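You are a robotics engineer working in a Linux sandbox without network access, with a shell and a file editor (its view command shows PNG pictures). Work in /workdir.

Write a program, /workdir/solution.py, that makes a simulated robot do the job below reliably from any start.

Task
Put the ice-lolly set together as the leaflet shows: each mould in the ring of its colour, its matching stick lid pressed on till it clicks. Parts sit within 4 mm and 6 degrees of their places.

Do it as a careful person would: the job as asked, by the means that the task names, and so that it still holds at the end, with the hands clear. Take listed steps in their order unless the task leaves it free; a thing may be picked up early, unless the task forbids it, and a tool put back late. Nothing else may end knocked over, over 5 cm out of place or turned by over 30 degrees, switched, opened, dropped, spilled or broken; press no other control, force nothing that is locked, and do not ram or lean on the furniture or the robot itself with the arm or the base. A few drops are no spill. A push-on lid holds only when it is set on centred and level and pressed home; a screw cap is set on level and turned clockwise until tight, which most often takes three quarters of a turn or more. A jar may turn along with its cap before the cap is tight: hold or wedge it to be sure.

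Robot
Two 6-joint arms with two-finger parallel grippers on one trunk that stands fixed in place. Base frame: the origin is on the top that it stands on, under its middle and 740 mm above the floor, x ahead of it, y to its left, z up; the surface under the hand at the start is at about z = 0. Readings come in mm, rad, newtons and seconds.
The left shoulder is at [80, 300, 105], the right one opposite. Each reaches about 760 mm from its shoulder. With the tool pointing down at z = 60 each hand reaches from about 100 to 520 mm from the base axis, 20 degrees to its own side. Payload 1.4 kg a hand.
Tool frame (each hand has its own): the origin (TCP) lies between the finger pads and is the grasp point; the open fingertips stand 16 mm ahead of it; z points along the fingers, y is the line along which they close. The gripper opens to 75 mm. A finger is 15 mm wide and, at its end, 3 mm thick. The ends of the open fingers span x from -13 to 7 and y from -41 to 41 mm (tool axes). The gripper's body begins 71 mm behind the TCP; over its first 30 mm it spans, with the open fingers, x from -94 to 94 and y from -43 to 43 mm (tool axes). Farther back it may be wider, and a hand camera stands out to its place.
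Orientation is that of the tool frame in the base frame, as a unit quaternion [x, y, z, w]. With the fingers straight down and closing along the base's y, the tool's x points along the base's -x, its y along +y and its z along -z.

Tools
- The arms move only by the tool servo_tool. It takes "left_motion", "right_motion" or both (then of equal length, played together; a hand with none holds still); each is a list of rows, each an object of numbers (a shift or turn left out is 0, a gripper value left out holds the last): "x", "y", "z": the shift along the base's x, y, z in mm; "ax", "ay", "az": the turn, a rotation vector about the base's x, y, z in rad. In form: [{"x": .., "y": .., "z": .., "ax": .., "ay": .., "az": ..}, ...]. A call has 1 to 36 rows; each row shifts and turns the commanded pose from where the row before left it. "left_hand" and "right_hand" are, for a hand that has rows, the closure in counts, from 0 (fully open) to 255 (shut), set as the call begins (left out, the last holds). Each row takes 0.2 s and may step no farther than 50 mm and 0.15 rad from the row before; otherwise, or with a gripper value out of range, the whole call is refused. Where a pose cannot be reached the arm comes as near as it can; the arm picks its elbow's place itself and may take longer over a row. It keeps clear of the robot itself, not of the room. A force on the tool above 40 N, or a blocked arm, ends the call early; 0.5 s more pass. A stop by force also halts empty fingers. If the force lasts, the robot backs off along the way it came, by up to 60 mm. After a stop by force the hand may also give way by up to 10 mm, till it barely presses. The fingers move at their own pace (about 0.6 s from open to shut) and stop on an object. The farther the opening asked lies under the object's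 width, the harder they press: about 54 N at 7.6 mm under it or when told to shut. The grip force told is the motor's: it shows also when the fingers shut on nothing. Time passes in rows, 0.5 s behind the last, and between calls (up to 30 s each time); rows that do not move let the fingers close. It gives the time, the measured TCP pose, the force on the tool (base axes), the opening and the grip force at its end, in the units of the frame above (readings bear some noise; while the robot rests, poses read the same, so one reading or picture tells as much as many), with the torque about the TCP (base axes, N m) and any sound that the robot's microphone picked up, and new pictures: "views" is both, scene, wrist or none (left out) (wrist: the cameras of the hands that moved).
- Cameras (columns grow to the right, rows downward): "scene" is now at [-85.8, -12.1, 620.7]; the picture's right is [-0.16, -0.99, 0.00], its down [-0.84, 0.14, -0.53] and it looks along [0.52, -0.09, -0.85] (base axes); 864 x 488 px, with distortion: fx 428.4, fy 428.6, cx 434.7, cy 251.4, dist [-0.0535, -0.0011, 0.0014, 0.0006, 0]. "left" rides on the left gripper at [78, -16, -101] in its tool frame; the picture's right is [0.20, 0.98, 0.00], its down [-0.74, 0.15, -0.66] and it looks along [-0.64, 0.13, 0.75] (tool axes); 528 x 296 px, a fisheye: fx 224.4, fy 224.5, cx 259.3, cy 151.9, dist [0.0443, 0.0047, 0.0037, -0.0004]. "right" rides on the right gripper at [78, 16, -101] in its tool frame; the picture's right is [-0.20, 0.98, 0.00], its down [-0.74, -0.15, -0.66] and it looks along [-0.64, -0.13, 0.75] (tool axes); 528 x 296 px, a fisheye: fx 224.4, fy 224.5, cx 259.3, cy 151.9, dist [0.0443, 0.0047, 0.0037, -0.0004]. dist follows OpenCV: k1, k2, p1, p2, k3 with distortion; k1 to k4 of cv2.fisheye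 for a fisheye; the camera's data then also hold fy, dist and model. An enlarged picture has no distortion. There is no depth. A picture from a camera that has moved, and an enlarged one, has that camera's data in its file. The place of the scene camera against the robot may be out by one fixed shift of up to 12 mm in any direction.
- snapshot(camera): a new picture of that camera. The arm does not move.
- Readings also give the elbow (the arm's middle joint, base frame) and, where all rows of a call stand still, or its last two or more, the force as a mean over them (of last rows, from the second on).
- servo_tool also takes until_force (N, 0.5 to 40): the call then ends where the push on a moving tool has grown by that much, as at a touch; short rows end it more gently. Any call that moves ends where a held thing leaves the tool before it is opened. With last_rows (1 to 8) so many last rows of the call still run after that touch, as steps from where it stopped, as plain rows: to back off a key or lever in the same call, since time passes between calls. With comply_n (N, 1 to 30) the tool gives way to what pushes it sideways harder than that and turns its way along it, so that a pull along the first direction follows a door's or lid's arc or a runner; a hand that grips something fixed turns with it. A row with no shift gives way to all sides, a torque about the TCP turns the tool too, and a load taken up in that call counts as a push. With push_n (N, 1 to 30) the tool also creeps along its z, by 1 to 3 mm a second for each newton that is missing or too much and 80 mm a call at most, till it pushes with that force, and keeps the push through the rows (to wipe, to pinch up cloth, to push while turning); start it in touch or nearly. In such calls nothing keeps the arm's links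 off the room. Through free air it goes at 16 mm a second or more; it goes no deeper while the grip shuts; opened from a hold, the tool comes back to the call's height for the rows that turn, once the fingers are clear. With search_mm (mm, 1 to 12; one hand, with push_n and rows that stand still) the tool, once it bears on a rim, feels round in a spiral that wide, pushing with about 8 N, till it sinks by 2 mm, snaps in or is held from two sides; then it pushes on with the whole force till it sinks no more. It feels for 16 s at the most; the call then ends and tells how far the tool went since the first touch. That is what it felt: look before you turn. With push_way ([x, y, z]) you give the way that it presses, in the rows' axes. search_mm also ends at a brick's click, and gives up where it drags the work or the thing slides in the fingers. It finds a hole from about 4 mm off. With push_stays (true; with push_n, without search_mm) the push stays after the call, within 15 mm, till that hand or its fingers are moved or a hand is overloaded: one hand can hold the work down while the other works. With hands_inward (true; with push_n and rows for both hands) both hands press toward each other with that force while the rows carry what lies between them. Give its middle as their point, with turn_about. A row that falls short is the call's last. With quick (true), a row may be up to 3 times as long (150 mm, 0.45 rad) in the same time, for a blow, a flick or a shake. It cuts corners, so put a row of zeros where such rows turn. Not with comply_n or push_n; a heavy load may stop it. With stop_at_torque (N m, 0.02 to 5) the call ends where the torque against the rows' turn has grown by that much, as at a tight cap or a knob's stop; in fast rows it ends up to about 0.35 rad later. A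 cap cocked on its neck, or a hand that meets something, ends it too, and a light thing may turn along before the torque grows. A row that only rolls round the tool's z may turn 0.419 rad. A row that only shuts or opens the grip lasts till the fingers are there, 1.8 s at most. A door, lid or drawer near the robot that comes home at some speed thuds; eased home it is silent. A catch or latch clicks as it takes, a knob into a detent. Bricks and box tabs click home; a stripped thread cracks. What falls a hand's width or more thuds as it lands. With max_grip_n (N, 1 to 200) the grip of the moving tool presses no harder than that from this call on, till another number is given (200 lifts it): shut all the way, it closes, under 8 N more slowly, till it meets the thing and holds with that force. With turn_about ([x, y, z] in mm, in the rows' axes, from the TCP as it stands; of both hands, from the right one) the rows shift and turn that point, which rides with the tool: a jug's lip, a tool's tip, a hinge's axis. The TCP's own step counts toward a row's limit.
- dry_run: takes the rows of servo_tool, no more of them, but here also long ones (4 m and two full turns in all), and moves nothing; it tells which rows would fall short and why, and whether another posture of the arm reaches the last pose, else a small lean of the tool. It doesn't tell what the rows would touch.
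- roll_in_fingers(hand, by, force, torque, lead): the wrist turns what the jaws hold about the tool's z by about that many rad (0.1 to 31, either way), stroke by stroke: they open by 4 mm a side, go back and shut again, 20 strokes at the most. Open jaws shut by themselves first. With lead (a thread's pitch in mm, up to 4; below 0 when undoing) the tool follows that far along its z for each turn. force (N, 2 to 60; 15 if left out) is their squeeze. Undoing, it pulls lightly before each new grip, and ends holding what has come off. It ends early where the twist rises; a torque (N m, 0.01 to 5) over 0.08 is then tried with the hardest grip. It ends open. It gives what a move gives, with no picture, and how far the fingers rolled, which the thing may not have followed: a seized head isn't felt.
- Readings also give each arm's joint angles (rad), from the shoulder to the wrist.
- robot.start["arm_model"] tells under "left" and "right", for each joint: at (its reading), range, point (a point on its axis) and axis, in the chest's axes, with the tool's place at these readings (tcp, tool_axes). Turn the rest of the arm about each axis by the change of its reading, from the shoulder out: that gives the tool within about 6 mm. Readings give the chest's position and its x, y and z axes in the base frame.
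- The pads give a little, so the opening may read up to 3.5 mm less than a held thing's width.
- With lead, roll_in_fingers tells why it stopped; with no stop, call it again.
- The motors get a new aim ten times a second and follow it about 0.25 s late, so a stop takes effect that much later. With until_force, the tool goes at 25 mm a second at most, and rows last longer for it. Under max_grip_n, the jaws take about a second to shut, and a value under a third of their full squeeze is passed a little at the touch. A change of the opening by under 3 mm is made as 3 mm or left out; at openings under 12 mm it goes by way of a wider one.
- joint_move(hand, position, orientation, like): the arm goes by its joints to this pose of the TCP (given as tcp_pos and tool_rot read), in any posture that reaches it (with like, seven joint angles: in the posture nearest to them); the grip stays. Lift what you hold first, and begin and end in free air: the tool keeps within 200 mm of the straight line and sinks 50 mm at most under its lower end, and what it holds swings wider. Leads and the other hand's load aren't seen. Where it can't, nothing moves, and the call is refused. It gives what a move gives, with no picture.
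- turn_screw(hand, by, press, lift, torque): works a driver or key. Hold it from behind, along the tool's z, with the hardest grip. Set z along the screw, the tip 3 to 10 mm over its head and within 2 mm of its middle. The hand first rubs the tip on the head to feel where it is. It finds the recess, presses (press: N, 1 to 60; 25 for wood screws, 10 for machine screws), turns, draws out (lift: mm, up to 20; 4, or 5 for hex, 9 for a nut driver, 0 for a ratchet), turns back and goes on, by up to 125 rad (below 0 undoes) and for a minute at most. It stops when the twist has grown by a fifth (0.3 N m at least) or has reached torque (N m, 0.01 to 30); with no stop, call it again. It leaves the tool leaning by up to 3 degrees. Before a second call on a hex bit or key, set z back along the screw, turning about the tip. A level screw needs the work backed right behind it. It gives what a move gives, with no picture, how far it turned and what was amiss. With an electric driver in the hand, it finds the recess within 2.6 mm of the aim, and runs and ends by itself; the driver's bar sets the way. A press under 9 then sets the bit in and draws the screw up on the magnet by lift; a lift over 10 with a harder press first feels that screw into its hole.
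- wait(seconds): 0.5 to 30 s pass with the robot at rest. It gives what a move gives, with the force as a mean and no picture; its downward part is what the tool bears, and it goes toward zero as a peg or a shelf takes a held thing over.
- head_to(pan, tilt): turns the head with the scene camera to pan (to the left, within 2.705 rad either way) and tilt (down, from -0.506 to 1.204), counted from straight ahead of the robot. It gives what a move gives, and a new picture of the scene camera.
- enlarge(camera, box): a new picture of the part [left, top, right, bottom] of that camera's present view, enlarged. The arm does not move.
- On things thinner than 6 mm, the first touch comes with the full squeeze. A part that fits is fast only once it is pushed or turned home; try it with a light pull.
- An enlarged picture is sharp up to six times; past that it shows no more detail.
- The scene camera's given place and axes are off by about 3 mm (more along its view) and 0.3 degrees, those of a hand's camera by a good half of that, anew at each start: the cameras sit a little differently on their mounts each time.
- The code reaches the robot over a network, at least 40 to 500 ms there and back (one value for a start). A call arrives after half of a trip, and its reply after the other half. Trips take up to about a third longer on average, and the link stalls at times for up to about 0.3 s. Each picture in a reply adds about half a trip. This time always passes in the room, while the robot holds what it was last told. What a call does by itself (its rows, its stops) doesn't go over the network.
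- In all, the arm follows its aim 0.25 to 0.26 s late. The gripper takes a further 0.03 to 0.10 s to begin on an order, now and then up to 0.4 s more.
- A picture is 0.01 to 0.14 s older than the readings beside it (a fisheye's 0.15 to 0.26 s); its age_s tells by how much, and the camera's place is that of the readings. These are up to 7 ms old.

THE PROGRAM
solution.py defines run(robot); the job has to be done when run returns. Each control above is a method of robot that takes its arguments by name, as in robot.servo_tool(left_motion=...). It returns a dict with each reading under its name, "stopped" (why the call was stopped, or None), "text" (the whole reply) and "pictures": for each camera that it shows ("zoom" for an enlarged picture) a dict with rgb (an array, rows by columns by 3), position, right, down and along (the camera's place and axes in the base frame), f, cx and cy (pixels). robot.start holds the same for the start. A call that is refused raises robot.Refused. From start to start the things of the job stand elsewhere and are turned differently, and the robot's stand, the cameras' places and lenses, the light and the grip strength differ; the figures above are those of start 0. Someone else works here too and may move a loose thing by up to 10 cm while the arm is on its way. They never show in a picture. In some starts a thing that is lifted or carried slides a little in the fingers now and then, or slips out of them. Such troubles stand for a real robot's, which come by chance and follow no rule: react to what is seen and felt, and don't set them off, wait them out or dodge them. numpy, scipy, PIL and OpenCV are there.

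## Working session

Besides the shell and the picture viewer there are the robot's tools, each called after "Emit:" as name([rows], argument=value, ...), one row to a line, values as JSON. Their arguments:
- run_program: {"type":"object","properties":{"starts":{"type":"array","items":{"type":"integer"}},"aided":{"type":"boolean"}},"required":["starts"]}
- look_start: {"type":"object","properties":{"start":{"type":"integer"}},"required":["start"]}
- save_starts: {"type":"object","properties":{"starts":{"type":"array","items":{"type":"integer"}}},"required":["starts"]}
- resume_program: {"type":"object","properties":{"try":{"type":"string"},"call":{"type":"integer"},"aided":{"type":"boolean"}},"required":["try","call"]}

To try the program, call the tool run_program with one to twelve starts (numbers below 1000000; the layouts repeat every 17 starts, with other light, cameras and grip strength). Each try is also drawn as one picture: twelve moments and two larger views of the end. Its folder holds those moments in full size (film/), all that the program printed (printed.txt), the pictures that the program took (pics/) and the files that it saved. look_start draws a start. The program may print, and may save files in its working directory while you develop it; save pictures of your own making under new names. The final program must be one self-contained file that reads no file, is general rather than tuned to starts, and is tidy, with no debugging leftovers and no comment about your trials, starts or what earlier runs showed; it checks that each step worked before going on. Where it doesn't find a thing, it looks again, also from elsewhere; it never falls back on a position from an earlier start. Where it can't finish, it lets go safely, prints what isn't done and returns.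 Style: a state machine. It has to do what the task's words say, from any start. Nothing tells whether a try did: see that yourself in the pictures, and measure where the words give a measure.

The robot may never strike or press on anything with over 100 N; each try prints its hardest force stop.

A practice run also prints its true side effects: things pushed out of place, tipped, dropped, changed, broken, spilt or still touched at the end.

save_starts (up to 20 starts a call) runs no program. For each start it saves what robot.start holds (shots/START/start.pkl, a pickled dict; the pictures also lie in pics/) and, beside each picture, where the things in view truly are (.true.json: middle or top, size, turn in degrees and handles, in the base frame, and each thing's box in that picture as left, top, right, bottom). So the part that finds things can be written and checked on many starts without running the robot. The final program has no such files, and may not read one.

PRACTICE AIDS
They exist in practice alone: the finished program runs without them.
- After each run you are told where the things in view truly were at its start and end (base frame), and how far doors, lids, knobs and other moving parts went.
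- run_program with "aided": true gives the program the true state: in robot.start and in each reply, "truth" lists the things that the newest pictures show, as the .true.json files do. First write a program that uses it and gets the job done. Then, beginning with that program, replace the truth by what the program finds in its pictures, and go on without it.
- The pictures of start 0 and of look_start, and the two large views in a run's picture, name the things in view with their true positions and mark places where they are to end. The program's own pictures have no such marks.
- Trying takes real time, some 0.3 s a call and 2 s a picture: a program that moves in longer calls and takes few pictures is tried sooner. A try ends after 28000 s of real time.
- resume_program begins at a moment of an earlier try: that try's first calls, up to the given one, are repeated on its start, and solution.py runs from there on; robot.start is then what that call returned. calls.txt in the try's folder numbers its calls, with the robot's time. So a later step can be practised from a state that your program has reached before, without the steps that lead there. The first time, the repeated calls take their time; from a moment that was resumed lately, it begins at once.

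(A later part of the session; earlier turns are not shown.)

```bash
cd /workdir && wc -l src/*.py dev.py && cat lg.sh && ls runs | tail -8
```

```text
   166 src/p1_geometry.py
   220 src/p2_shapes.py
   263 src/p3_vision.py
   361 src/p4_finding.py
   231 src/p5_arm.py
   318 src/p6_planning.py
   506 src/p7_job.py
   112 dev.py
  2177 total
#!/bin/bash
# lg.sh run start [width]: log without plain moves
grep -v "^   #[^*]*$" /workdir/runs/$1_start$2/log.txt | cut -c1-${3:-200}
017_start3
018_start3
019_start3
020_start3
021_start14
021_start3
021_start6
021_start8
```

```bash
cd /workdir && cat src/p7_job.py
```

```text
# ---------------------------------------------------------------------------
# The job
# ---------------------------------------------------------------------------

# The leaflet's steps, each a kind of part and the colours that it may take in any order.
STEPS = [("plate", (None,))] + [(kind, row) for kind in ("mould", "lid") for row in (COLOURS[:3], COLOURS[3:])]
PARTS = [(kind, colour) for kind, colours in STEPS for colour in colours]
RACKS = (("mould rack", 1), ("lid rack", -1))
GRIP_FORCE = {"plate": 200, "mould": 30, "lid": 200}
PRESS_FORCES = (7, 13, 18, 24, 30)
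HEAD = {"pan": -0.12, "tilt": 0.97}
HEAD_ASIDE = ({"pan": -0.9, "tilt": 1.05}, {"pan": 0.75, "tilt": 1.05})
IN_HAND = (4, 4, 4, 0.15, 0.15, 0.15)
LEVEL = (4, 4, 2, 0.004, 0.004, 0.02)
MOST_TROUBLES, MOST_LOOKS, MOST_CARRIES = 30, 14, 9


def carried(tool, old, new, round_part):
    """The tool pose that follows a part from one pose to another; a round part's turn about its axis is left out."""
    turn = turn_from_to(old[:3, 2], new[:3, 2]) if round_part else rotvec(new @ inv(old))
    return shifted(turned(tool, turn, old[:3, 3]), new[:3, 3] - old[:3, 3])


def extent(members, margin):
    """Points that bound the members with a margin."""
    corners = np.vstack([points for _, shape, T in members for points in shape.corners(T, 8)])
    return np.vstack([corners + margin * way for way in np.vstack([np.eye(3), -np.eye(3)])])


def at(part, T, distance, angle):
    return alike(part.T, T, distance, angle) and (part.shape or apart(part.T, T)[1] < angle)


class Job:
    """The state machine. Each state is a method that returns the next one."""

    def __init__(self, robot):
        self.robot = robot
        self.arms = [Arm(robot, hand) for hand in HANDS]
        self.things = [Thing("robot", HERE)]
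        self.planner = Planner(self.arms, self.things)
        self.white = self.lens = None
        self.level = HERE
        self.part = self.seat = self.arm = self.take = self.put = self.hold = None
        self.to_seat = False
        self.way_back = []          # tool poses that lead the working hand back into free space
        self.visited = []           # postures from which a hand has looked since the last carry
        self.unseen = NOTHING       # places where a missing part may still be
        self.troubles = self.searches = self.retries = 0
        self.carries = dict.fromkeys(PARTS, 0)

    def run(self, state):
        while state:
            try:
                state = state()
            except (Trouble, self.robot.Refused) as trouble:
                print(f"{state.__name__}: {trouble}")
                self.troubles += 1
                state = self.recover if self.troubles < MOST_TROUBLES else self.give_up

    # What is known

    def known(self, kind, colour=None):
        return next((thing for thing in self.things if (thing.kind, thing.colour) == (kind, colour)), None)

    def note(self, thing):
        if thing:
            self.things[:] = [other for other in self.things if other.name != thing.name] + [thing]

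    def seat_of(self, kind, colour):
        plate, mould = self.known("plate"), self.known("mould", colour)
        if kind == "lid" and mould and mould.seated:
            return mould.T
        plate_T = plate.T if kind != "plate" and plate and plate.seated else self.known("stand").T @ pose(PLATE_TOP * EZ)
        return plate_T if kind == "plate" else plate_T @ pose((*RINGS[colour], MOULD_TOP - PLATE_TOP))

    def set_before(self, last):
        """The members of the set as it will stand up to the end of that part's step, without the part."""
        count = 1 + next(k for k, (kind, colours) in enumerate(STEPS) if kind == last.kind and last.colour in colours)
        return members_of([Thing(kind, self.seat_of(kind, colour), colour) for kind, colours in STEPS[:count]
                           for colour in colours if (kind, colour) != (last.kind, last.colour)])

    def undone(self):
        return [name for name in PARTS if not (self.known(*name) and self.known(*name).seated)]

    def loose(self):
        """The parts that are still to be seated and have not been given up, in the leaflet's order."""
        return [self.known(*name) for name in self.undone() if self.known(*name) and self.carries[name] < MOST_CARRIES]

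    def next_step(self):
        undone = self.undone()
        ready = [part for part in self.loose()
                 if {"plate": None, "mould": PARTS[0], "lid": ("mould", part.colour)}[part.kind] not in undone]
        steps = ([part for part in ready if part.kind == kind and part.colour in colours] for kind, colours in STEPS)
        return next(filter(None, steps), [])

    # Moving and looking

    def go(self, arm, q, margin=25.0):
        holding = arm is self.arm and self.hold is not None
        load = apply(self.hold, self.part.skin()) if holding else NOTHING
        arm.sweep(self.planner.space(arm, self.part if holding else None).travel(q, load, margin))

    def park(self, keep=None):
        for arm in self.arms:
            if arm is not keep and norm(arm.target - PARK) > 0.2:
                self.go(arm, PARK)

    def look_toward(self, points):
        """Takes a hand to a new posture from which it sees the most of the points. Tells which hand and which points."""
        choices = []
        for arm in self.arms:
            q, sizes = self.planner.space(arm).lookouts(points, 30.0)
            novelty = np.min([np.ones(len(q))] + [norm(arm.camera(q)[:, :3, 3] - eye) / 150 for eye in self.visited], 0)
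            choices += zip(sizes.sum(1) * novelty, [arm] * len(q), q, sizes > 0)
        _, arm, q, seen = max(choices, key=lambda choice: choice[0], default=(0, None, None, [False]))
        if not np.any(seen):
            return None, seen
        self.park(keep=arm)
        self.go(arm, q, 30.0)
        self.visited.append(arm.camera()[:3, 3])
        return arm, seen

    def hidden_places(self):
        """Points just over the table that the scene camera does not see well."""
        points = np.array(list(product(np.arange(20, 780, 40), np.arange(-780, 640, 40), [28.0])))
        obstacles = Obstacles(members_of(self.things) + [member for arm in self.arms for member in arm.members()])
        points = points[obstacles.clearance(points[:, None], 0.0, 12.0) >= 12]
        lines = np.moveaxis(np.linspace(points, self.planner.eye, 50)[1:-12], 0, 1)
        return points[(obstacles.clearance(lines, 0.0, 10.0) < 10) | ~self.lens.shows(self.lens.project(points), 10)]

    def scene_view(self, picture):
        return View(picture, self.white, self.level @ camera_pose(picture))

    def scene_close_up(self, points):
        pixels = self.lens.project(points)
        half = np.clip((np.ptp(pixels, axis=0) / (16, 9)).max() * np.array([8, 4.5]), (96, 54), self.lens.size / 2)
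        middle = np.clip((pixels.min(0) + pixels.max(0)) / 2, half, self.lens.size - half)
        box = [int(n) for n in np.r_[middle - half, middle + half]]
        return self.scene_view(self.robot.enlarge(camera="scene", box=box)["pictures"]["zoom"])

    def mosaic(self):
        width, height = self.lens.size
        tile = np.array([304, 171])
        corners = product(np.linspace(0, width - tile[0], 3), np.linspace(0, height - tile[1], 3))
        boxes = [[int(n) for n in (*corner, *(corner + tile))] for corner in corners]
        return self.scene_view(stitch([self.robot.enlarge(camera="scene", box=box)["pictures"]["zoom"] for box in boxes]))

    def measured(self, thing, view, slack, reach=12.0):
        """The pose at which the view shows a thing that is expected nearby, or None."""
        fit = fit_thing(thing, view, slack, reach, self.things)
        if fit.count < 30 or fit.share < 0.35:
            return None
        if thing.shape:
            shown, missing = Sight(view, self.things).agreement(Thing(thing.kind, fit.T), view.mask(thing.colour))
            return fit.T if missing < 0.03 * shown else None
        return fit.T

    def locate(self, thing, view, slack):
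        T = self.measured(thing, view, slack)
        if T is None:
            raise Trouble(f"the {thing.name} is not where it was")
        return T

    def find_missing(self, view):
        for kind, find in (("stand", find_stand), ("plate", find_plate)):
            if not self.known(kind):
                self.note(find(view))
        sight = Sight(view, self.things)
        for colour in COLOURS:
            self.things += sight.find_parts(colour, [kind for kind in SHAPES if not self.known(kind, colour)])

    def take_stock(self, view):
        """Forgets what the view contradicts and finds what is missing."""
        for thing in (find_leaflet(view), find_basket(view), *(find_rack(view, *rack) for rack in RACKS)):
            self.note(thing)
        sight = Sight(view, self.things)
        self.things[:] = [thing for thing in self.things if sight.confirms(thing)]
        self.find_missing(view)

    def holding(self):
        return self.hold is not None and self.arm.gap > self.take.width - 4.5

    def measure_hold(self, also=()):
        """Finds how the part lies in the hand, where it may have slid, and returns the view."""
        arm, part = self.arm, self.part
        if not self.holding():
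            raise Trouble(f"the {part.name} is no longer in the hand")
        part.T = arm.tool() @ self.hold
        view = arm.look_closely(extent(part.placed() + list(also), 10))
        for turn, reach in product((0, 0.25, -0.25, 0.5, -0.5), (8, 21)):
            part.T = arm.tool() @ spin(1, turn) @ self.hold
            T = self.measured(part, view, IN_HAND, reach)
            if T is not None:
                part.T, self.hold = T, inv(arm.tool()) @ T
                return view
        raise Trouble(f"the {part.name} cannot be made out in the hand")

    def bring(self, T, height, step=8.0, settle=True):
        """Moves the held part to that height over a pose."""
        tool = self.arm.tool(self.arm.target)
        self.arm.glide(carried(tool, tool @ self.hold, shifted(T, height * EZ), self.part.shape), step=step)
        if settle:
            self.arm.settle()
        self.part.T = self.arm.tool() @ self.hold

    # States

    def begin(self):
        """Raises the arms out of the scene camera's sight, sets that camera true and finds everything."""
        for arm in self.arms:
            raised = arm.q - (0, 0.35, 0, 0, 0, 0)
            arm.sweep([raised, np.r_[PARK[0], raised[1:]], PARK])
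        picture = self.robot.head_to(**HEAD)["pictures"]["scene"]
        self.white = white_of(picture["rgb"])
        self.lens = self.scene_view(picture)
        view = self.mosaic()
        told = view.T
        view.T = levelling(view, list(filter(None, (find_rack(view, *rack) for rack in RACKS)))) @ view.T
        view.T = centring(view) @ view.T
        self.level = view.T @ inv(told)
        self.lens.T = self.level @ self.lens.T
        self.planner.eye = view.T[:3, 3]
        self.note(find_table(view))
        self.take_stock(view)
        return self.calibrate

    def calibrate(self):
        """Shows each hand's camera the things on its side of the table from several postures."""
        points = np.array([apply(T, shape.height.max() * EZ) for thing in self.things if thing.sure
                           for colour, shape, T in thing.placed() if colour in COLOURS])
        for arm in self.arms:
            self.park(keep=arm)
            own = points[np.argsort(norm(points - ARM_BASE[arm.hand] - 300 * EX))[:6 if arm.hand == "left" else 12]]
            visited, doubt = [], 32.0
            while len(visited) < 5 or doubt > 8:
                if len(visited) == 12:
                    raise Trouble(f"the {arm.hand} arm could not be calibrated")
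                margin = 30 + doubt
                q, seen = self.planner.space(arm).lookouts(own, margin)
                novelty = np.min([norm((q - old) * (1.5, 1.5, 1.5, 1, 1, 0.6)) for old in visited or [PARK]], 0)
                visited.append(q[np.argmax(np.minimum(seen.sum(1), 5) * np.minimum(novelty, 1.5 if visited else 0.1))])
                self.go(arm, visited[-1], margin)
                miss = arm.learn(arm.look(), self.things, doubt)
                doubt = np.clip(max(1.5 * miss, 0.6 * doubt), 7, 32)
        return self.check

    def check(self):
        """Makes sure with the scene camera that everything is where it is believed to be."""
        self.park()
        sight = Sight(self.scene_view(self.robot.snapshot(camera="scene")["pictures"]["scene"]), self.things)
        return self.choose if all(sight.confirms(thing) for thing in self.things) else self.survey

    def survey(self):
        self.park()
        self.take_stock(self.mosaic())
        return self.choose

    def search(self):
        """Looks for missing things, first with the head turned aside, then with the hands' cameras."""
        self.searches += 1
        if self.searches <= len(HEAD_ASIDE):
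            self.park()
            self.robot.head_to(**HEAD_ASIDE[self.searches - 1])
            view = self.mosaic()
            self.robot.head_to(**HEAD)
            self.unseen = self.hidden_places()
            self.unseen = self.unseen[~(view.shows(view.project(self.unseen), 30) & (self.unseen[:, 0] > 200)
                                        & ~self.lens.shows(self.lens.project(self.unseen), 10))]
        else:
            arm, seen = self.look_toward(self.unseen)
            if not arm:
                self.searches = MOST_LOOKS
                return self.survey
            view, self.unseen = arm.look(), self.unseen[~seen]
        self.find_missing(view)
        return self.choose

    def inspect(self):
        """Has a hand's camera look at a part that the scene camera has not made out."""
        part = self.part
        arm, _ = self.look_toward(apply(part.T, part.skin(30.0)))
        if not arm or len(self.visited) > 3 + self.searches:
            part.sure = True
            return self.choose
        arm.learn(arm.look(), self.things, 7.0)
        view = arm.look_closely(extent(part.placed(), 35))
        self.things.remove(part)
        self.find_missing(view)
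        return self.choose

    def choose(self):
        """Decides what to do next: find, inspect, clear away or seat a part."""
        if self.known("stand") and all(self.known(*name) for name in PARTS):
            self.searches = 0
        elif self.searches < MOST_LOOKS:
            return self.search
        step = self.next_step() if self.known("stand") else []
        if not step:
            return self.finish
        for part in self.loose():
            if not part.sure and (part in step or self.crowds_set(part)):
                self.part = part
                return self.inspect
        for part in self.loose():
            if self.crowds_set(part) and not part.cleared and part is not step[0]:
                part.cleared, built = True, self.set_before(part)
                if self.planner.pick_risk(part, built) > self.planner.pick_risk(part) + 2 * REGRIP_RISK:
                    if self.adopt(part, lambda seat: self.planner.aside(part, seat, built)):
                        return self.reach
        for part in step:
            if self.adopt(part, lambda seat: self.planner.to_seat(part, seat)):
                return self.reach
        for part, other in product(step, self.loose()):
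            if other is not part and other.shape and norm(other.middle() - part.middle()) < 160:
                room = [(None, Round([(150, 150), (0, 150)]), pose(part.middle() * (1, 1, 0)))]
                if self.adopt(other, lambda seat: self.planner.aside(other, seat, room + self.set_before(other))):
                    return self.reach
        self.carries[step[0].kind, step[0].colour] += MOST_CARRIES / 3
        step[0].sure = not step[0].shape
        raise Trouble(f"no way to take the {step[0].name}")

    def crowds_set(self, part):
        return part.shape and Obstacles(self.known("stand").placed()).clearance(part.middle()[None], 0.0, 130.0) < 130

    def adopt(self, part, plan):
        """Makes a carry of a part the present one, if there is one."""
        seat = self.seat_of(part.kind, part.colour)
        move = plan(seat)
        if move:
            self.part, self.seat, self.take, self.put, self.arm = part, seat, move.take, move.put, move.take.arm
            self.to_seat, self.retries, self.visited = move.put.part_T is seat, 0, []
            self.carries[part.kind, part.colour] += 1
        return move

    def reach(self):
        """Brings the open hand before the part and looks at it closely."""
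        arm, part, take = self.arm, self.part, self.take
        self.park(keep=arm)
        arm.set_fingers(take.opening)
        self.go(arm, arm.solve(shifted(take.tool, take.empty[-1]))[0])
        arm.learn(arm.look(), self.things, 7.0)
        part.sure = part.seated = part.cleared = False
        part.T = self.locate(part, arm.look_closely(extent(part.placed(), 14)), NEARBY)
        take.tool = carried(take.tool, take.part_T, part.T, part.shape)
        return self.grasp

    def grasp(self):
        """Takes the part and lifts it."""
        arm, part, take = self.arm, self.part, self.take
        self.way_back, arm.clicks = [shifted(take.tool, shift) for shift in take.empty], 0
        self.planner.failed.append(take.tool)
        arm.glide(*self.way_back[::-1], take.tool)
        arm.settle()
        arm.set_fingers(0, GRIP_FORCE[part.kind])
        if not take.width - 4.5 < arm.gap < take.width + 3.5:
            raise Trouble(f"the fingers closed to {arm.gap} mm on the {part.name}")
        arm.opening, self.hold, self.way_back = take.width, inv(take.tool) @ part.T, []
        if self.to_seat and part.kind == "lid" and at(part, self.seat, 4, 0.1):
            self.put = take
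            self.measure_hold()
            return self.press
        arm.glide(*[shifted(take.tool, shift) for shift in take.loaded], step=9)
        self.measure_hold()
        self.planner.failed.pop()
        return self.carry

    def carry(self):
        """Takes the part to where it is to be put down, as it now lies in the hand."""
        arm, part = self.arm, self.part
        put = self.planner.stance_for(arm, part, self.hold, self.take.width, self.put.part_T, WORST_RISK)
        if not put:
            return self.unload
        self.put, planned = put, self.hold
        self.go(arm, arm.solve(shifted(put.tool, put.loaded[-1]))[0])
        self.measure_hold()
        if not alike(self.hold, planned, 5, 0.1):
            return self.carry
        self.way_back = [shifted(put.tool, shift) for shift in put.loaded]
        if not self.to_seat:
            return self.lay_down
        return {"plate": self.seat_plate, "mould": self.seat_mould, "lid": self.seat_lid}[part.kind]

    def unload(self):
        """Finds a place nearby where the part in the hand can be laid down."""
        arm, part = self.arm, self.part
        spots = sorted(islice(free_spots(part, self.things, [], self.planner.eye), 300),
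                       key=lambda T: norm(T[:3, 3] - arm.tool()[:3, 3]))
        for limit, T in product((GOOD_RISK / 2, WORST_RISK), spots):
            put = self.planner.stance_for(arm, part, self.hold, self.take.width, T, limit)
            if put:
                self.put, self.to_seat = put, False
                return self.carry
        raise Trouble(f"there is no place for the {part.name}")

    def lay_down(self):
        put = self.put
        tool = carried(put.tool, put.tool @ self.hold, put.part_T, self.part.shape)
        self.arm.settle()
        self.arm.glide(*[shifted(tool, shift) for shift in put.loaded[::-1]], shifted(tool, 1.0 * EZ), step=6)
        self.part.T = put.part_T
        return self.release

    def seat_plate(self):
        """Lines the plate up with the pins as the scene camera sees both, and lowers it."""
        plate, target = self.part, self.seat
        holes = PIN_X * np.outer((-1, 1), EX)
        for _ in range(5):
            self.bring(target, 25)
            seen = self.locate(plate, self.scene_close_up(extent(plate.placed(), 10)), (5, 5, 0.3, 0.002, 0.002, 0.03))
            target = plate.T @ inv(seen) @ self.seat
            if norm((apply(seen, holes) - apply(self.seat, holes))[:, :2]).max() < 1.5:
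                break
        self.bring(target, 1, step=4, settle=False)
        self.measure_hold()
        if not alike(plate.T, target, 6, 0.05):
            raise Trouble("the plate did not go down over the pins")
        plate.T = self.seat
        return self.release

    def seat_mould(self):
        """Lines the mould up with its ring as the hand's camera sees both, and lowers it without pushing."""
        mould, plate = self.part, self.known("plate")
        self.bring(self.seat, 54)
        view = self.measure_hold([member for member in plate.placed() if member[0] == mould.colour])
        target = self.locate(plate, view, LEVEL) @ inv(plate.T) @ self.seat
        self.bring(target, 47)
        self.bring(target, 2, step=6, settle=False)
        mould.T = self.seat
        return self.release

    def seat_lid(self):
        """Lines the lid up with its mould as the hand's camera sees both, and sets it in."""
        lid, mould = self.part, self.known("mould", self.part.colour)
        self.bring(mould.T, 60)
        target = self.locate(mould, self.measure_hold(mould.placed()), LEVEL)
        self.bring(target, 13)
        self.bring(target, 0, step=3, settle=False)
        self.measure_hold(mould.placed())
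        if not alike(lid.T, target, 5, 0.12):
            raise Trouble(f"the {lid.name} did not go into its mould")
        return self.press

    def press(self):
        """Presses the lid straight down, harder and harder, until it clicks."""
        arm, lid = self.arm, self.part
        rest = arm.lead
        for force in PRESS_FORCES:
            arm.ramp(rest + arm.strain(arm.target, lid.T[:3, 3], -force * EZ))
            if arm.clicks or arm.force[2] > 28:
                break
        arm.ramp(rest)
        lid.seated = arm.clicks > 0
        return self.release

    def release(self):
        arm = self.arm
        tool = arm.tool(arm.target)
        self.hold, self.way_back = None, [shifted(tool, shift) for shift in self.put.empty]
        arm.set_fingers(self.put.opening)
        arm.glide(*self.way_back)
        self.way_back = []
        return self.verify

    def verify(self):
        """Measures with the scene camera where the part has come to rest."""
        part = self.part
        self.park()
        T = self.measured(part, self.scene_close_up(extent(part.placed(), 15)), NEARBY)
        if T is None:
            part.seated = False
            return self.survey
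        part.T, part.sure = T, True
        part.seated = self.to_seat and at(part, self.seat, 3.5, 0.07) and (part.seated or part.kind != "lid")
        return self.check

    def recover(self):
        """Backs away. A part that is still in the hand gets one more try and is then laid down."""
        way_back, self.way_back = self.way_back, []
        if self.hold is not None and not self.holding():
            self.things.remove(self.part)
            self.hold = None
        if way_back:
            if not self.holding():
                self.arm.set_fingers(self.take.opening)
            self.arm.glide(*way_back)
        if not self.holding():
            return self.survey
        self.retries += 1
        return self.carry if self.retries == 1 else self.unload

    def give_up(self):
        return None

    def finish(self):
        self.park()
        for kind, colour in self.undone():
            print(f"not done: the {Thing(kind, HERE, colour).name} is not in its place")
        return None


def run(robot):
    job = Job(robot)
    job.run(job.begin)
```

```bash
cd /workdir && cat src/p1_geometry.py src/p2_shapes.py
```

```text
from itertools import combinations, islice, product

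import cv2
import numpy as np
from scipy.optimize import least_squares
from scipy.sparse.csgraph import dijkstra
from scipy.spatial.transform import Rotation

# ---------------------------------------------------------------------------
# Rigid transforms (4 x 4 matrices, mm and rad)
# ---------------------------------------------------------------------------

EX, EY, EZ = np.eye(3)
rad = np.radians


def unit(v):
    v = np.asarray(v, float)
    return v / (np.linalg.norm(v, axis=-1, keepdims=True) + 1e-12)


def norm(v):
    return np.linalg.norm(v, axis=-1)


def wrap(angle):
    return (angle + np.pi) % (2 * np.pi) - np.pi


def angle_between(a, b):
    return float(np.arccos(np.clip(unit(a) @ unit(b), -1, 1)))


def rotvec(matrix):
    return Rotation.from_matrix(matrix[..., :3, :3]).as_rotvec()


def pose(position=(0, 0, 0), turn=(0, 0, 0)):
    T = np.eye(4)
    T[:3, :3] = cv2.Rodrigues(np.asarray(turn, float))[0]
    T[:3, 3] = position
    return T


def spin(axis, angle):
    """Turns about one coordinate axis (0, 1 or 2), for any array of angles."""
    angle = np.asarray(angle, float)
    T = np.tile(np.eye(4), angle.shape + (1, 1))
    i, j = (axis + 1) % 3, (axis + 2) % 3
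    T[..., i, i] = T[..., j, j] = np.cos(angle)
    T[..., j, i] = np.sin(angle)
    T[..., i, j] = -np.sin(angle)
    return T


def inv(T):
    out = np.array(T, float)
    out[..., :3, :3] = np.swapaxes(T[..., :3, :3], -1, -2)
    out[..., :3, 3] = -np.einsum("...ij,...j->...i", out[..., :3, :3], T[..., :3, 3])
    return out


def apply(T, points):
    return np.asarray(points, float) @ np.swapaxes(T[..., :3, :3], -1, -2) + (
        T[..., None, :3, 3] if T.ndim > 2 else T[:3, 3])


def shifted(T, shift):
    out = np.array(T, float)
    out[..., :3, 3] += shift
    return out


def turned(T, turn, about):
    """T turned by a rotation vector about a fixed point."""
    return pose(about, turn) @ pose(-np.asarray(about, float)) @ T


def turn_from_to(a, b):
    return unit(np.cross(a, b)) * angle_between(a, b)


def flat_pose(x, y, z, yaw):
    return pose((x, y, z), (0, 0, yaw))


def yaw_of(T):
    return float(np.arctan2(T[1, 0], T[0, 0]))


def axial_pose(origin, axis):
    """Pose of a round part: z along its axis, y level."""
    tilt, yaw = np.arccos(np.clip(unit(axis)[2], -1, 1)), np.arctan2(axis[1], axis[0])
    return shifted(spin(2, yaw) @ spin(1, tilt), origin)


def blend(A, B, shares):
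    """Poses on the straight way from A to B."""
    shares = np.asarray(shares, float)[:, None]
    out = np.tile(np.eye(4), (len(shares), 1, 1))
    out[:, :3, :3] = Rotation.from_rotvec(shares * rotvec(B @ inv(A))).as_matrix() @ A[:3, :3]
    out[:, :3, 3] = A[:3, 3] + shares * (B[:3, 3] - A[:3, 3])
    return out


def apart(A, B):
    """Distance and angle between two poses."""
    return float(norm(A[:3, 3] - B[:3, 3])), float(norm(rotvec(A @ inv(B))))


# ---------------------------------------------------------------------------
# Arm kinematics. Joints are counted as for the right arm: base, shoulder,
# elbow, wrist pitch, wrist yaw (0 = straight), roll.
# ---------------------------------------------------------------------------

HANDS = ("left", "right")
ARM_BASE = {"left": np.array([60.0, 300.0, 0.0]), "right": np.array([60.0, -300.0, 0.0])}
SHOULDER = np.array([20.0, 0.0, 105.1])
UPPER_ARM = 264.0
FOREARM = np.array([-60.0, 0.0, 245.0])
WRIST = 73.6
TOOL = np.array([44.0, 0.0, 166.7])
JOINT_LOW = np.array([-2.58, -1.535, 0.035, -1.535, -1.535, -2.059])
JOINT_HIGH = np.array([2.58, 2.059, 3.054, 1.535, 1.535, 2.059])


def joints_from_reading(hand, reading):
    mirror = 1.0 if hand == "right" else -1.0
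    a = np.asarray(reading, float)
    return np.array([mirror * a[0], a[1], a[3], a[4], mirror * (a[5] - np.pi / 2), mirror * a[6]])


def link_frames(hand, q):
    """Frames at the six joints and at the TCP."""
    q = np.asarray(q, float)
    frames = [shifted(spin(2, q[..., 0]), ARM_BASE[hand])]
    steps = ((SHOULDER, 1), (UPPER_ARM * EZ, 1), (FOREARM, 1), (WRIST * EZ, 0), (0 * EZ, 2))
    for k, (offset, axis) in enumerate(steps):
        frames.append(frames[-1] @ shifted(spin(axis, q[..., k + 1]), offset))
    frames.append(frames[-1] @ pose(TOOL))
    return frames


def forward(hand, q):
    return link_frames(hand, q)[-1]


def inverse(hand, T):
    """Joint angles for tool poses, and how far (about rad) the arm is from being stretched or folded."""
    R = T[..., :3, :3]
    w = T[..., :3, 3] - R @ TOOL - ARM_BASE[hand]
    base = np.arctan2(w[..., 1], w[..., 0])
    M = spin(2, -base)[..., :3, :3] @ R
    pitch = (np.arctan2(M[..., 0, 2], M[..., 2, 2]) + 0.5) % (2 * np.pi) - 0.5
    yaw = -np.arcsin(np.clip(M[..., 1, 2], -1, 1))
    roll = np.arctan2(M[..., 1, 0], M[..., 1, 1])
    out = np.hypot(w[..., 0], w[..., 1])
    r = out - SHOULDER[0] - WRIST * np.sin(pitch)
    z = w[..., 2] - SHOULDER[2] - WRIST * np.cos(pitch)
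    span, fore = np.hypot(r, z) + 1e-9, norm(FOREARM)
    bend = np.arccos(np.clip((span ** 2 - UPPER_ARM ** 2 - fore ** 2) / (2 * UPPER_ARM * fore), -1, 1))
    shoulder = np.arctan2(r, z) - np.arctan2(fore * np.sin(bend), UPPER_ARM + fore * np.cos(bend))
    elbow = bend - np.arctan2(FOREARM[0], FOREARM[2])
    q = np.stack([base, shoulder, elbow, pitch - shoulder - elbow, yaw, roll], -1)
    stretch = np.where(bend > 0, bend - 0.3, (UPPER_ARM + fore - span) / 200 - 0.3)
    return q, np.minimum(stretch / 2, (out - 90) / 200)


# ---------------------------------------------------------------------------
# Shapes. Each tells its distance from points, its distance from rays and the
# corners of its convex pieces.
# ---------------------------------------------------------------------------

COARSE_TURNS = np.linspace(0, np.pi, 19)
FINE_TURNS = np.linspace(-1, 1, 11) * np.pi / 22


class Round:
    """A union of convex pieces about the z axis, each a list of circles (height, radius) from the top down."""

    def __init__(self, *pieces):
        self.pieces = [np.array(piece, float) for piece in pieces]
        self.height, self.radius = np.vstack(self.pieces).T
        sizes = [len(piece) for piece in pieces]
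        self.first = np.cumsum([0] + sizes[:-1])
        self.piece_of = np.repeat(np.arange(len(sizes)), sizes)
        self.solid = min(sizes) > 1

    def corners(self, T, count=32):
        a = np.linspace(0, 2 * np.pi, count, endpoint=False)
        return [apply(T, np.stack([np.outer(p[:, 1], np.cos(a)), np.outer(p[:, 1], np.sin(a)),
                                   np.outer(p[:, 0], 1 + 0 * a)], -1).reshape(-1, 3)) for p in self.pieces]

    def lowest(self, T):
        """The lowest point of the shape at a pose."""
        down = unit(T[2, 2] * T[:3, 2] - EZ) * (abs(T[2, 2]) < 0.99999)
        points = T[:3, 3] + self.height[:, None] * T[:3, 2] + self.radius[:, None] * down
        return points[points[:, 2].argmin()]

    def skin(self, spacing):
        """Points spread over the surface."""
        points = []
        for piece in self.pieces:
            for z in np.linspace(piece[0, 0], piece[-1, 0], 2 + int((piece[0, 0] - piece[-1, 0]) / spacing)):
                r = np.interp(-z, -piece[:, 0], piece[:, 1])
                a = np.linspace(0, 2 * np.pi, 3 + int(2 * np.pi * r / spacing), endpoint=False)
                points.append(np.c_[r * np.cos(a), r * np.sin(a), z + 0 * a])
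        return np.vstack(points)

    def distance(self, points):
        r, z = np.hypot(points[..., 0], points[..., 1]), points[..., 2]
        out = []
        for piece in self.pieces:
            side = r - np.interp(-z, -piece[:, 0], piece[:, 1])
            end = np.maximum(z - piece[0, 0], piece[-1, 0] - z)
            out.append(np.hypot(np.maximum(side, 0), np.maximum(end, 0)) + np.minimum(np.maximum(side, end), 0))
        return np.min(out, 0)

    def ray_gap(self, T, outline):
        """For each ray: its signed distance from the silhouette, the normal and the nearest point."""
        o, d, axis, origin = outline.origin, outline.ray, T[:3, 2], T[:3, 3]
        rows = np.arange(len(d))
        cosine = d @ axis
        sine = np.sqrt(np.maximum(1 - cosine ** 2, 1e-12))
        e1 = (axis - cosine[:, None] * d) / sine[:, None]
        u = np.sum((o - origin) * e1, 1)
        across = o - origin - u[:, None] * e1 - np.sum((o - origin) * d, 1)[:, None] * d
        v, e2 = norm(across), unit(across)

        def gaps(turns):
            c, s = np.cos(turns), np.sin(turns)
            reach = ((sine[:, None] * c)[..., None] * self.height
                     + np.hypot(cosine[:, None] * c, s)[..., None] * self.radius)
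            return (u[:, None] * c + v[:, None] * s)[..., None] - reach

        coarse = np.minimum.reduceat(gaps(COARSE_TURNS[None]), self.first, axis=2)
        piece = coarse.max(1).argmin(1)
        turns = COARSE_TURNS[coarse[rows, :, piece].argmax(1)][:, None] + FINE_TURNS
        fine = np.where((self.piece_of == piece[:, None])[:, None], gaps(turns), np.inf)
        best = fine.min(2).argmax(1)
        circle = fine[rows, best].argmin(1)
        turn = turns[rows, best][:, None]
        normal = np.cos(turn) * e1 + np.sin(turn) * e2
        on_rim = (origin + self.height[circle, None] * axis
                  + self.radius[circle, None] * unit(normal - (normal @ axis)[:, None] * axis))
        side = np.cross(axis, normal)
        slant = np.sum(d * side, 1)
        depth = (np.sum((origin - o) * side, 1) * slant + 0.02 * np.sum((on_rim - o) * d, 1)) / (slant ** 2 + 0.02)
        return fine[rows, best, circle], normal, o + depth[:, None] * d


class Box:
    """A box between two corners, with holes (x, y, radius) along z."""

    solid = True

    def __init__(self, low, high, holes=()):
        self.low, self.high, self.holes = np.array(low, float), np.array(high, float), holes
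        self.middle, self.half = (self.low + self.high) / 2, (self.high - self.low) / 2

    def corners(self, T, count=None):
        return [apply(T, list(product(*zip(self.low, self.high))))]

    def skin(self, spacing):
        points = np.array(list(product(*(np.linspace(a, b, 2 + int((b - a) / spacing))
                                         for a, b in zip(self.low, self.high)))))
        return points[self.distance(points) < 0.1]

    def distance(self, points):
        beyond = np.abs(points - self.middle) - self.half
        out = norm(np.maximum(beyond, 0)) + np.minimum(beyond.max(-1), 0)
        for x, y, radius in self.holes:
            out = np.maximum(out, radius - np.hypot(points[..., 0] - x, points[..., 1] - y))
        return out

    def ray_gap(self, T, outline):
        o, d = apply(inv(T), outline.origin) - self.middle, outline.ray @ T[:3, :3]
        rows = np.arange(len(d))
        normals = unit(np.cross(d[:, None], np.eye(3)))
        normals *= np.sign(np.sum(normals * o[:, None], -1, keepdims=True))
        gaps = np.sum(normals * o[:, None], -1) - np.abs(normals) @ self.half
        edge = gaps.argmax(1)
        normal, flat = normals[rows, edge], d * (1 - np.eye(3)[edge])
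        depth = np.sum((np.sign(normal) * self.half - o) * flat, 1) / (np.sum(flat * flat, 1) + 1e-9)
        return gaps[rows, edge], normal @ T[:3, :3].T, outline.origin + depth[:, None] * outline.ray

    def ray_hit(self, T, origin, rays):
        """How far each ray runs until it meets the box."""
        o, d = apply(inv(T), origin), rays @ T[:3, :3] + 1e-9
        a, b = (self.low - o) / d, (self.high - o) / d
        enter, leave = np.minimum(a, b).max(-1), np.maximum(a, b).min(-1)
        return np.where((enter < leave) & (enter > 0), enter, np.inf)


# ---------------------------------------------------------------------------
# The things on the table, each a list of members (colour, shape, pose).
# A mould's origin is the middle of its mouth and a lid's the middle of its
# disc's underside, so the two agree on a closed mould. The plate's origin is
# the middle of its upper face; its large hole and the stand's thick pin are at +x.
# ---------------------------------------------------------------------------

HERE = np.eye(4)
MOULD = Round([(0, 21), (-14, 21)], [(-14, 18), (-57, 18), (-85, 11.5)])
LID = Round([(36, 4), (34.8, 6.8), (32, 8), (4, 8)], [(4, 20.5), (3, 21.5), (0, 21.5)],
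            [(0, 15.5), (-6, 15.5), (-8, 13.5)], [(-8, 4), (-49, 4), (-52, 1.5)])
SHAPES = {"mould": MOULD, "lid": LID}
RINGS = {"yellow": (64, 46), "orange": (0, 46), "red": (-64, 46),
         "purple": (64, -46), "blue": (0, -46), "green": (-64, -46)}
COLOURS = tuple(RINGS)
PIN_X, PIN_TOP, PLATE_TOP, MOULD_TOP = 104.0, 68.0, 56.0, 97.0
PIN_RADII = (4.0, 7.0)
LID_HOLES = [(x, y, 15) for x in (47, 122) for y in (-80, 0, 80)]
BOARD_TOP, LID_RACK_TOP = 8.0, 64.0


def board_with_rack(near, far, top, holes):
    boxes = [Box((-155, -140, 0), (155, 140, 8)), Box((near, -120, top - 6), (far, 120, top), holes),
             Box((near, -120, 8), (far, -114, top)), Box((near, 114, 8), (far, 120, top))]
    return [("teal", box, HERE) for box in boxes]


MODELS = {
    "plate": [(None, Box((-118, -76, -6), (118, 76, 0), [xy + (19,) for xy in RINGS.values()]), HERE),
              (None, Box((-26, -4, 0), (26, 4, 28)), HERE)]
    + [(colour, Round([(0, 27)]), pose(xy + (0,))) for colour, xy in RINGS.items()],
    "stand": [("steel", Box((-120, -78, 4), (120, 78, 12)), HERE)]
    + [(None, Round([(50, 11), (12, 11)], [(PIN_TOP, r), (50, r)]), pose((x, 0, 0)))
       for x, r in zip((-PIN_X, PIN_X), PIN_RADII)],
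    "mould rack": board_with_rack(-80, 75, 44, [(x, y, 19) for x in (-45, 40) for y in (-80, 0, 80)]),
    "lid rack": board_with_rack(17.5, 152, LID_RACK_TOP, LID_HOLES),
    "leaflet": [(None, Box((0, -211, 0), (6, 211, 299)), spin(1, rad(30)))],
    "basket": [(None, Box((-155, -76, 0), (155, 76, 92)), HERE), (None, Box((-140, -60, 0), (140, 76, 138)), HERE)],
    "table": [(None, Box((-850, 0, -50), (0, 1220, 0)), HERE), (None, Box((0, -50, 0), (50, 1220, 900)), HERE),
              (None, Box((-1400, -50, 0), (0, 0, 900)), HERE)],
    "robot": [(None, Round([(40, 56), (0, 56)], [(560, 34), (40, 34)]), pose((7, 0, 0)))]
    + [(None, Box((-36, -101, 0), (36, 101, 4)), pose(base)) for base in ARM_BASE.values()],
}


class Thing:
    def __init__(self, kind, T, colour=None):
        self.kind, self.colour, self.T = kind, colour, T
        self.name = f"{colour} {kind}" if colour else kind
        self.shape = SHAPES.get(kind)
        self.members = [(colour, self.shape, HERE)] if self.shape else MODELS[kind]
        self.sure = True        # its pose has been measured
        self.seated = False     # it is in its place in the set
        self.cleared = False    # it can still be taken once the set is built

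    def placed(self, T=None):
        T = self.T if T is None else T
        return [(colour, shape, T @ local) for colour, shape, local in self.members]

    def skin(self, spacing=9.0):
        return np.vstack([apply(local, shape.skin(spacing)) for _, shape, local in self.members if shape.solid])

    def middle(self, T=None):
        height = (self.shape.height.min() + self.shape.height.max()) / 2 if self.shape else 0.0
        return apply(self.T if T is None else T, height * EZ)


class Obstacles:
    """Solid members that spheres have to keep clear of."""

    def __init__(self, members):
        self.solids = []
        for _, shape, T in members:
            if shape.solid:
                corners = np.vstack(shape.corners(T, 12))
                self.solids.append((shape, inv(T), corners.min(0) - 1, corners.max(0) + 1))

    def clearance(self, centres, radii, enough):
        """The least gap of each set of spheres (the last but one axis), counted up to enough."""
        points = centres.reshape(-1, 3)
        radii = np.broadcast_to(radii, centres.shape[:-1]).ravel()
        gap = np.full(len(points), float(enough))
        if len(points):
            low, high = (points.T - radii - enough).copy(), (points.T + radii + enough).copy()
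            least, most = low.min(1), high.max(1)
            for shape, to_local, a, b in self.solids:
                if np.all(least < b) and np.all(most > a):
                    near = np.flatnonzero((low[2] < b[2]) & (low[1] < b[1]) & (high[1] > a[1])
                                          & (low[0] < b[0]) & (high[0] > a[0]))
                    if len(near):
                        gap[near] = np.minimum(gap[near], shape.distance(apply(to_local, points[near])) - radii[near])
        return gap.reshape(centres.shape[:-1]).min(-1)
```

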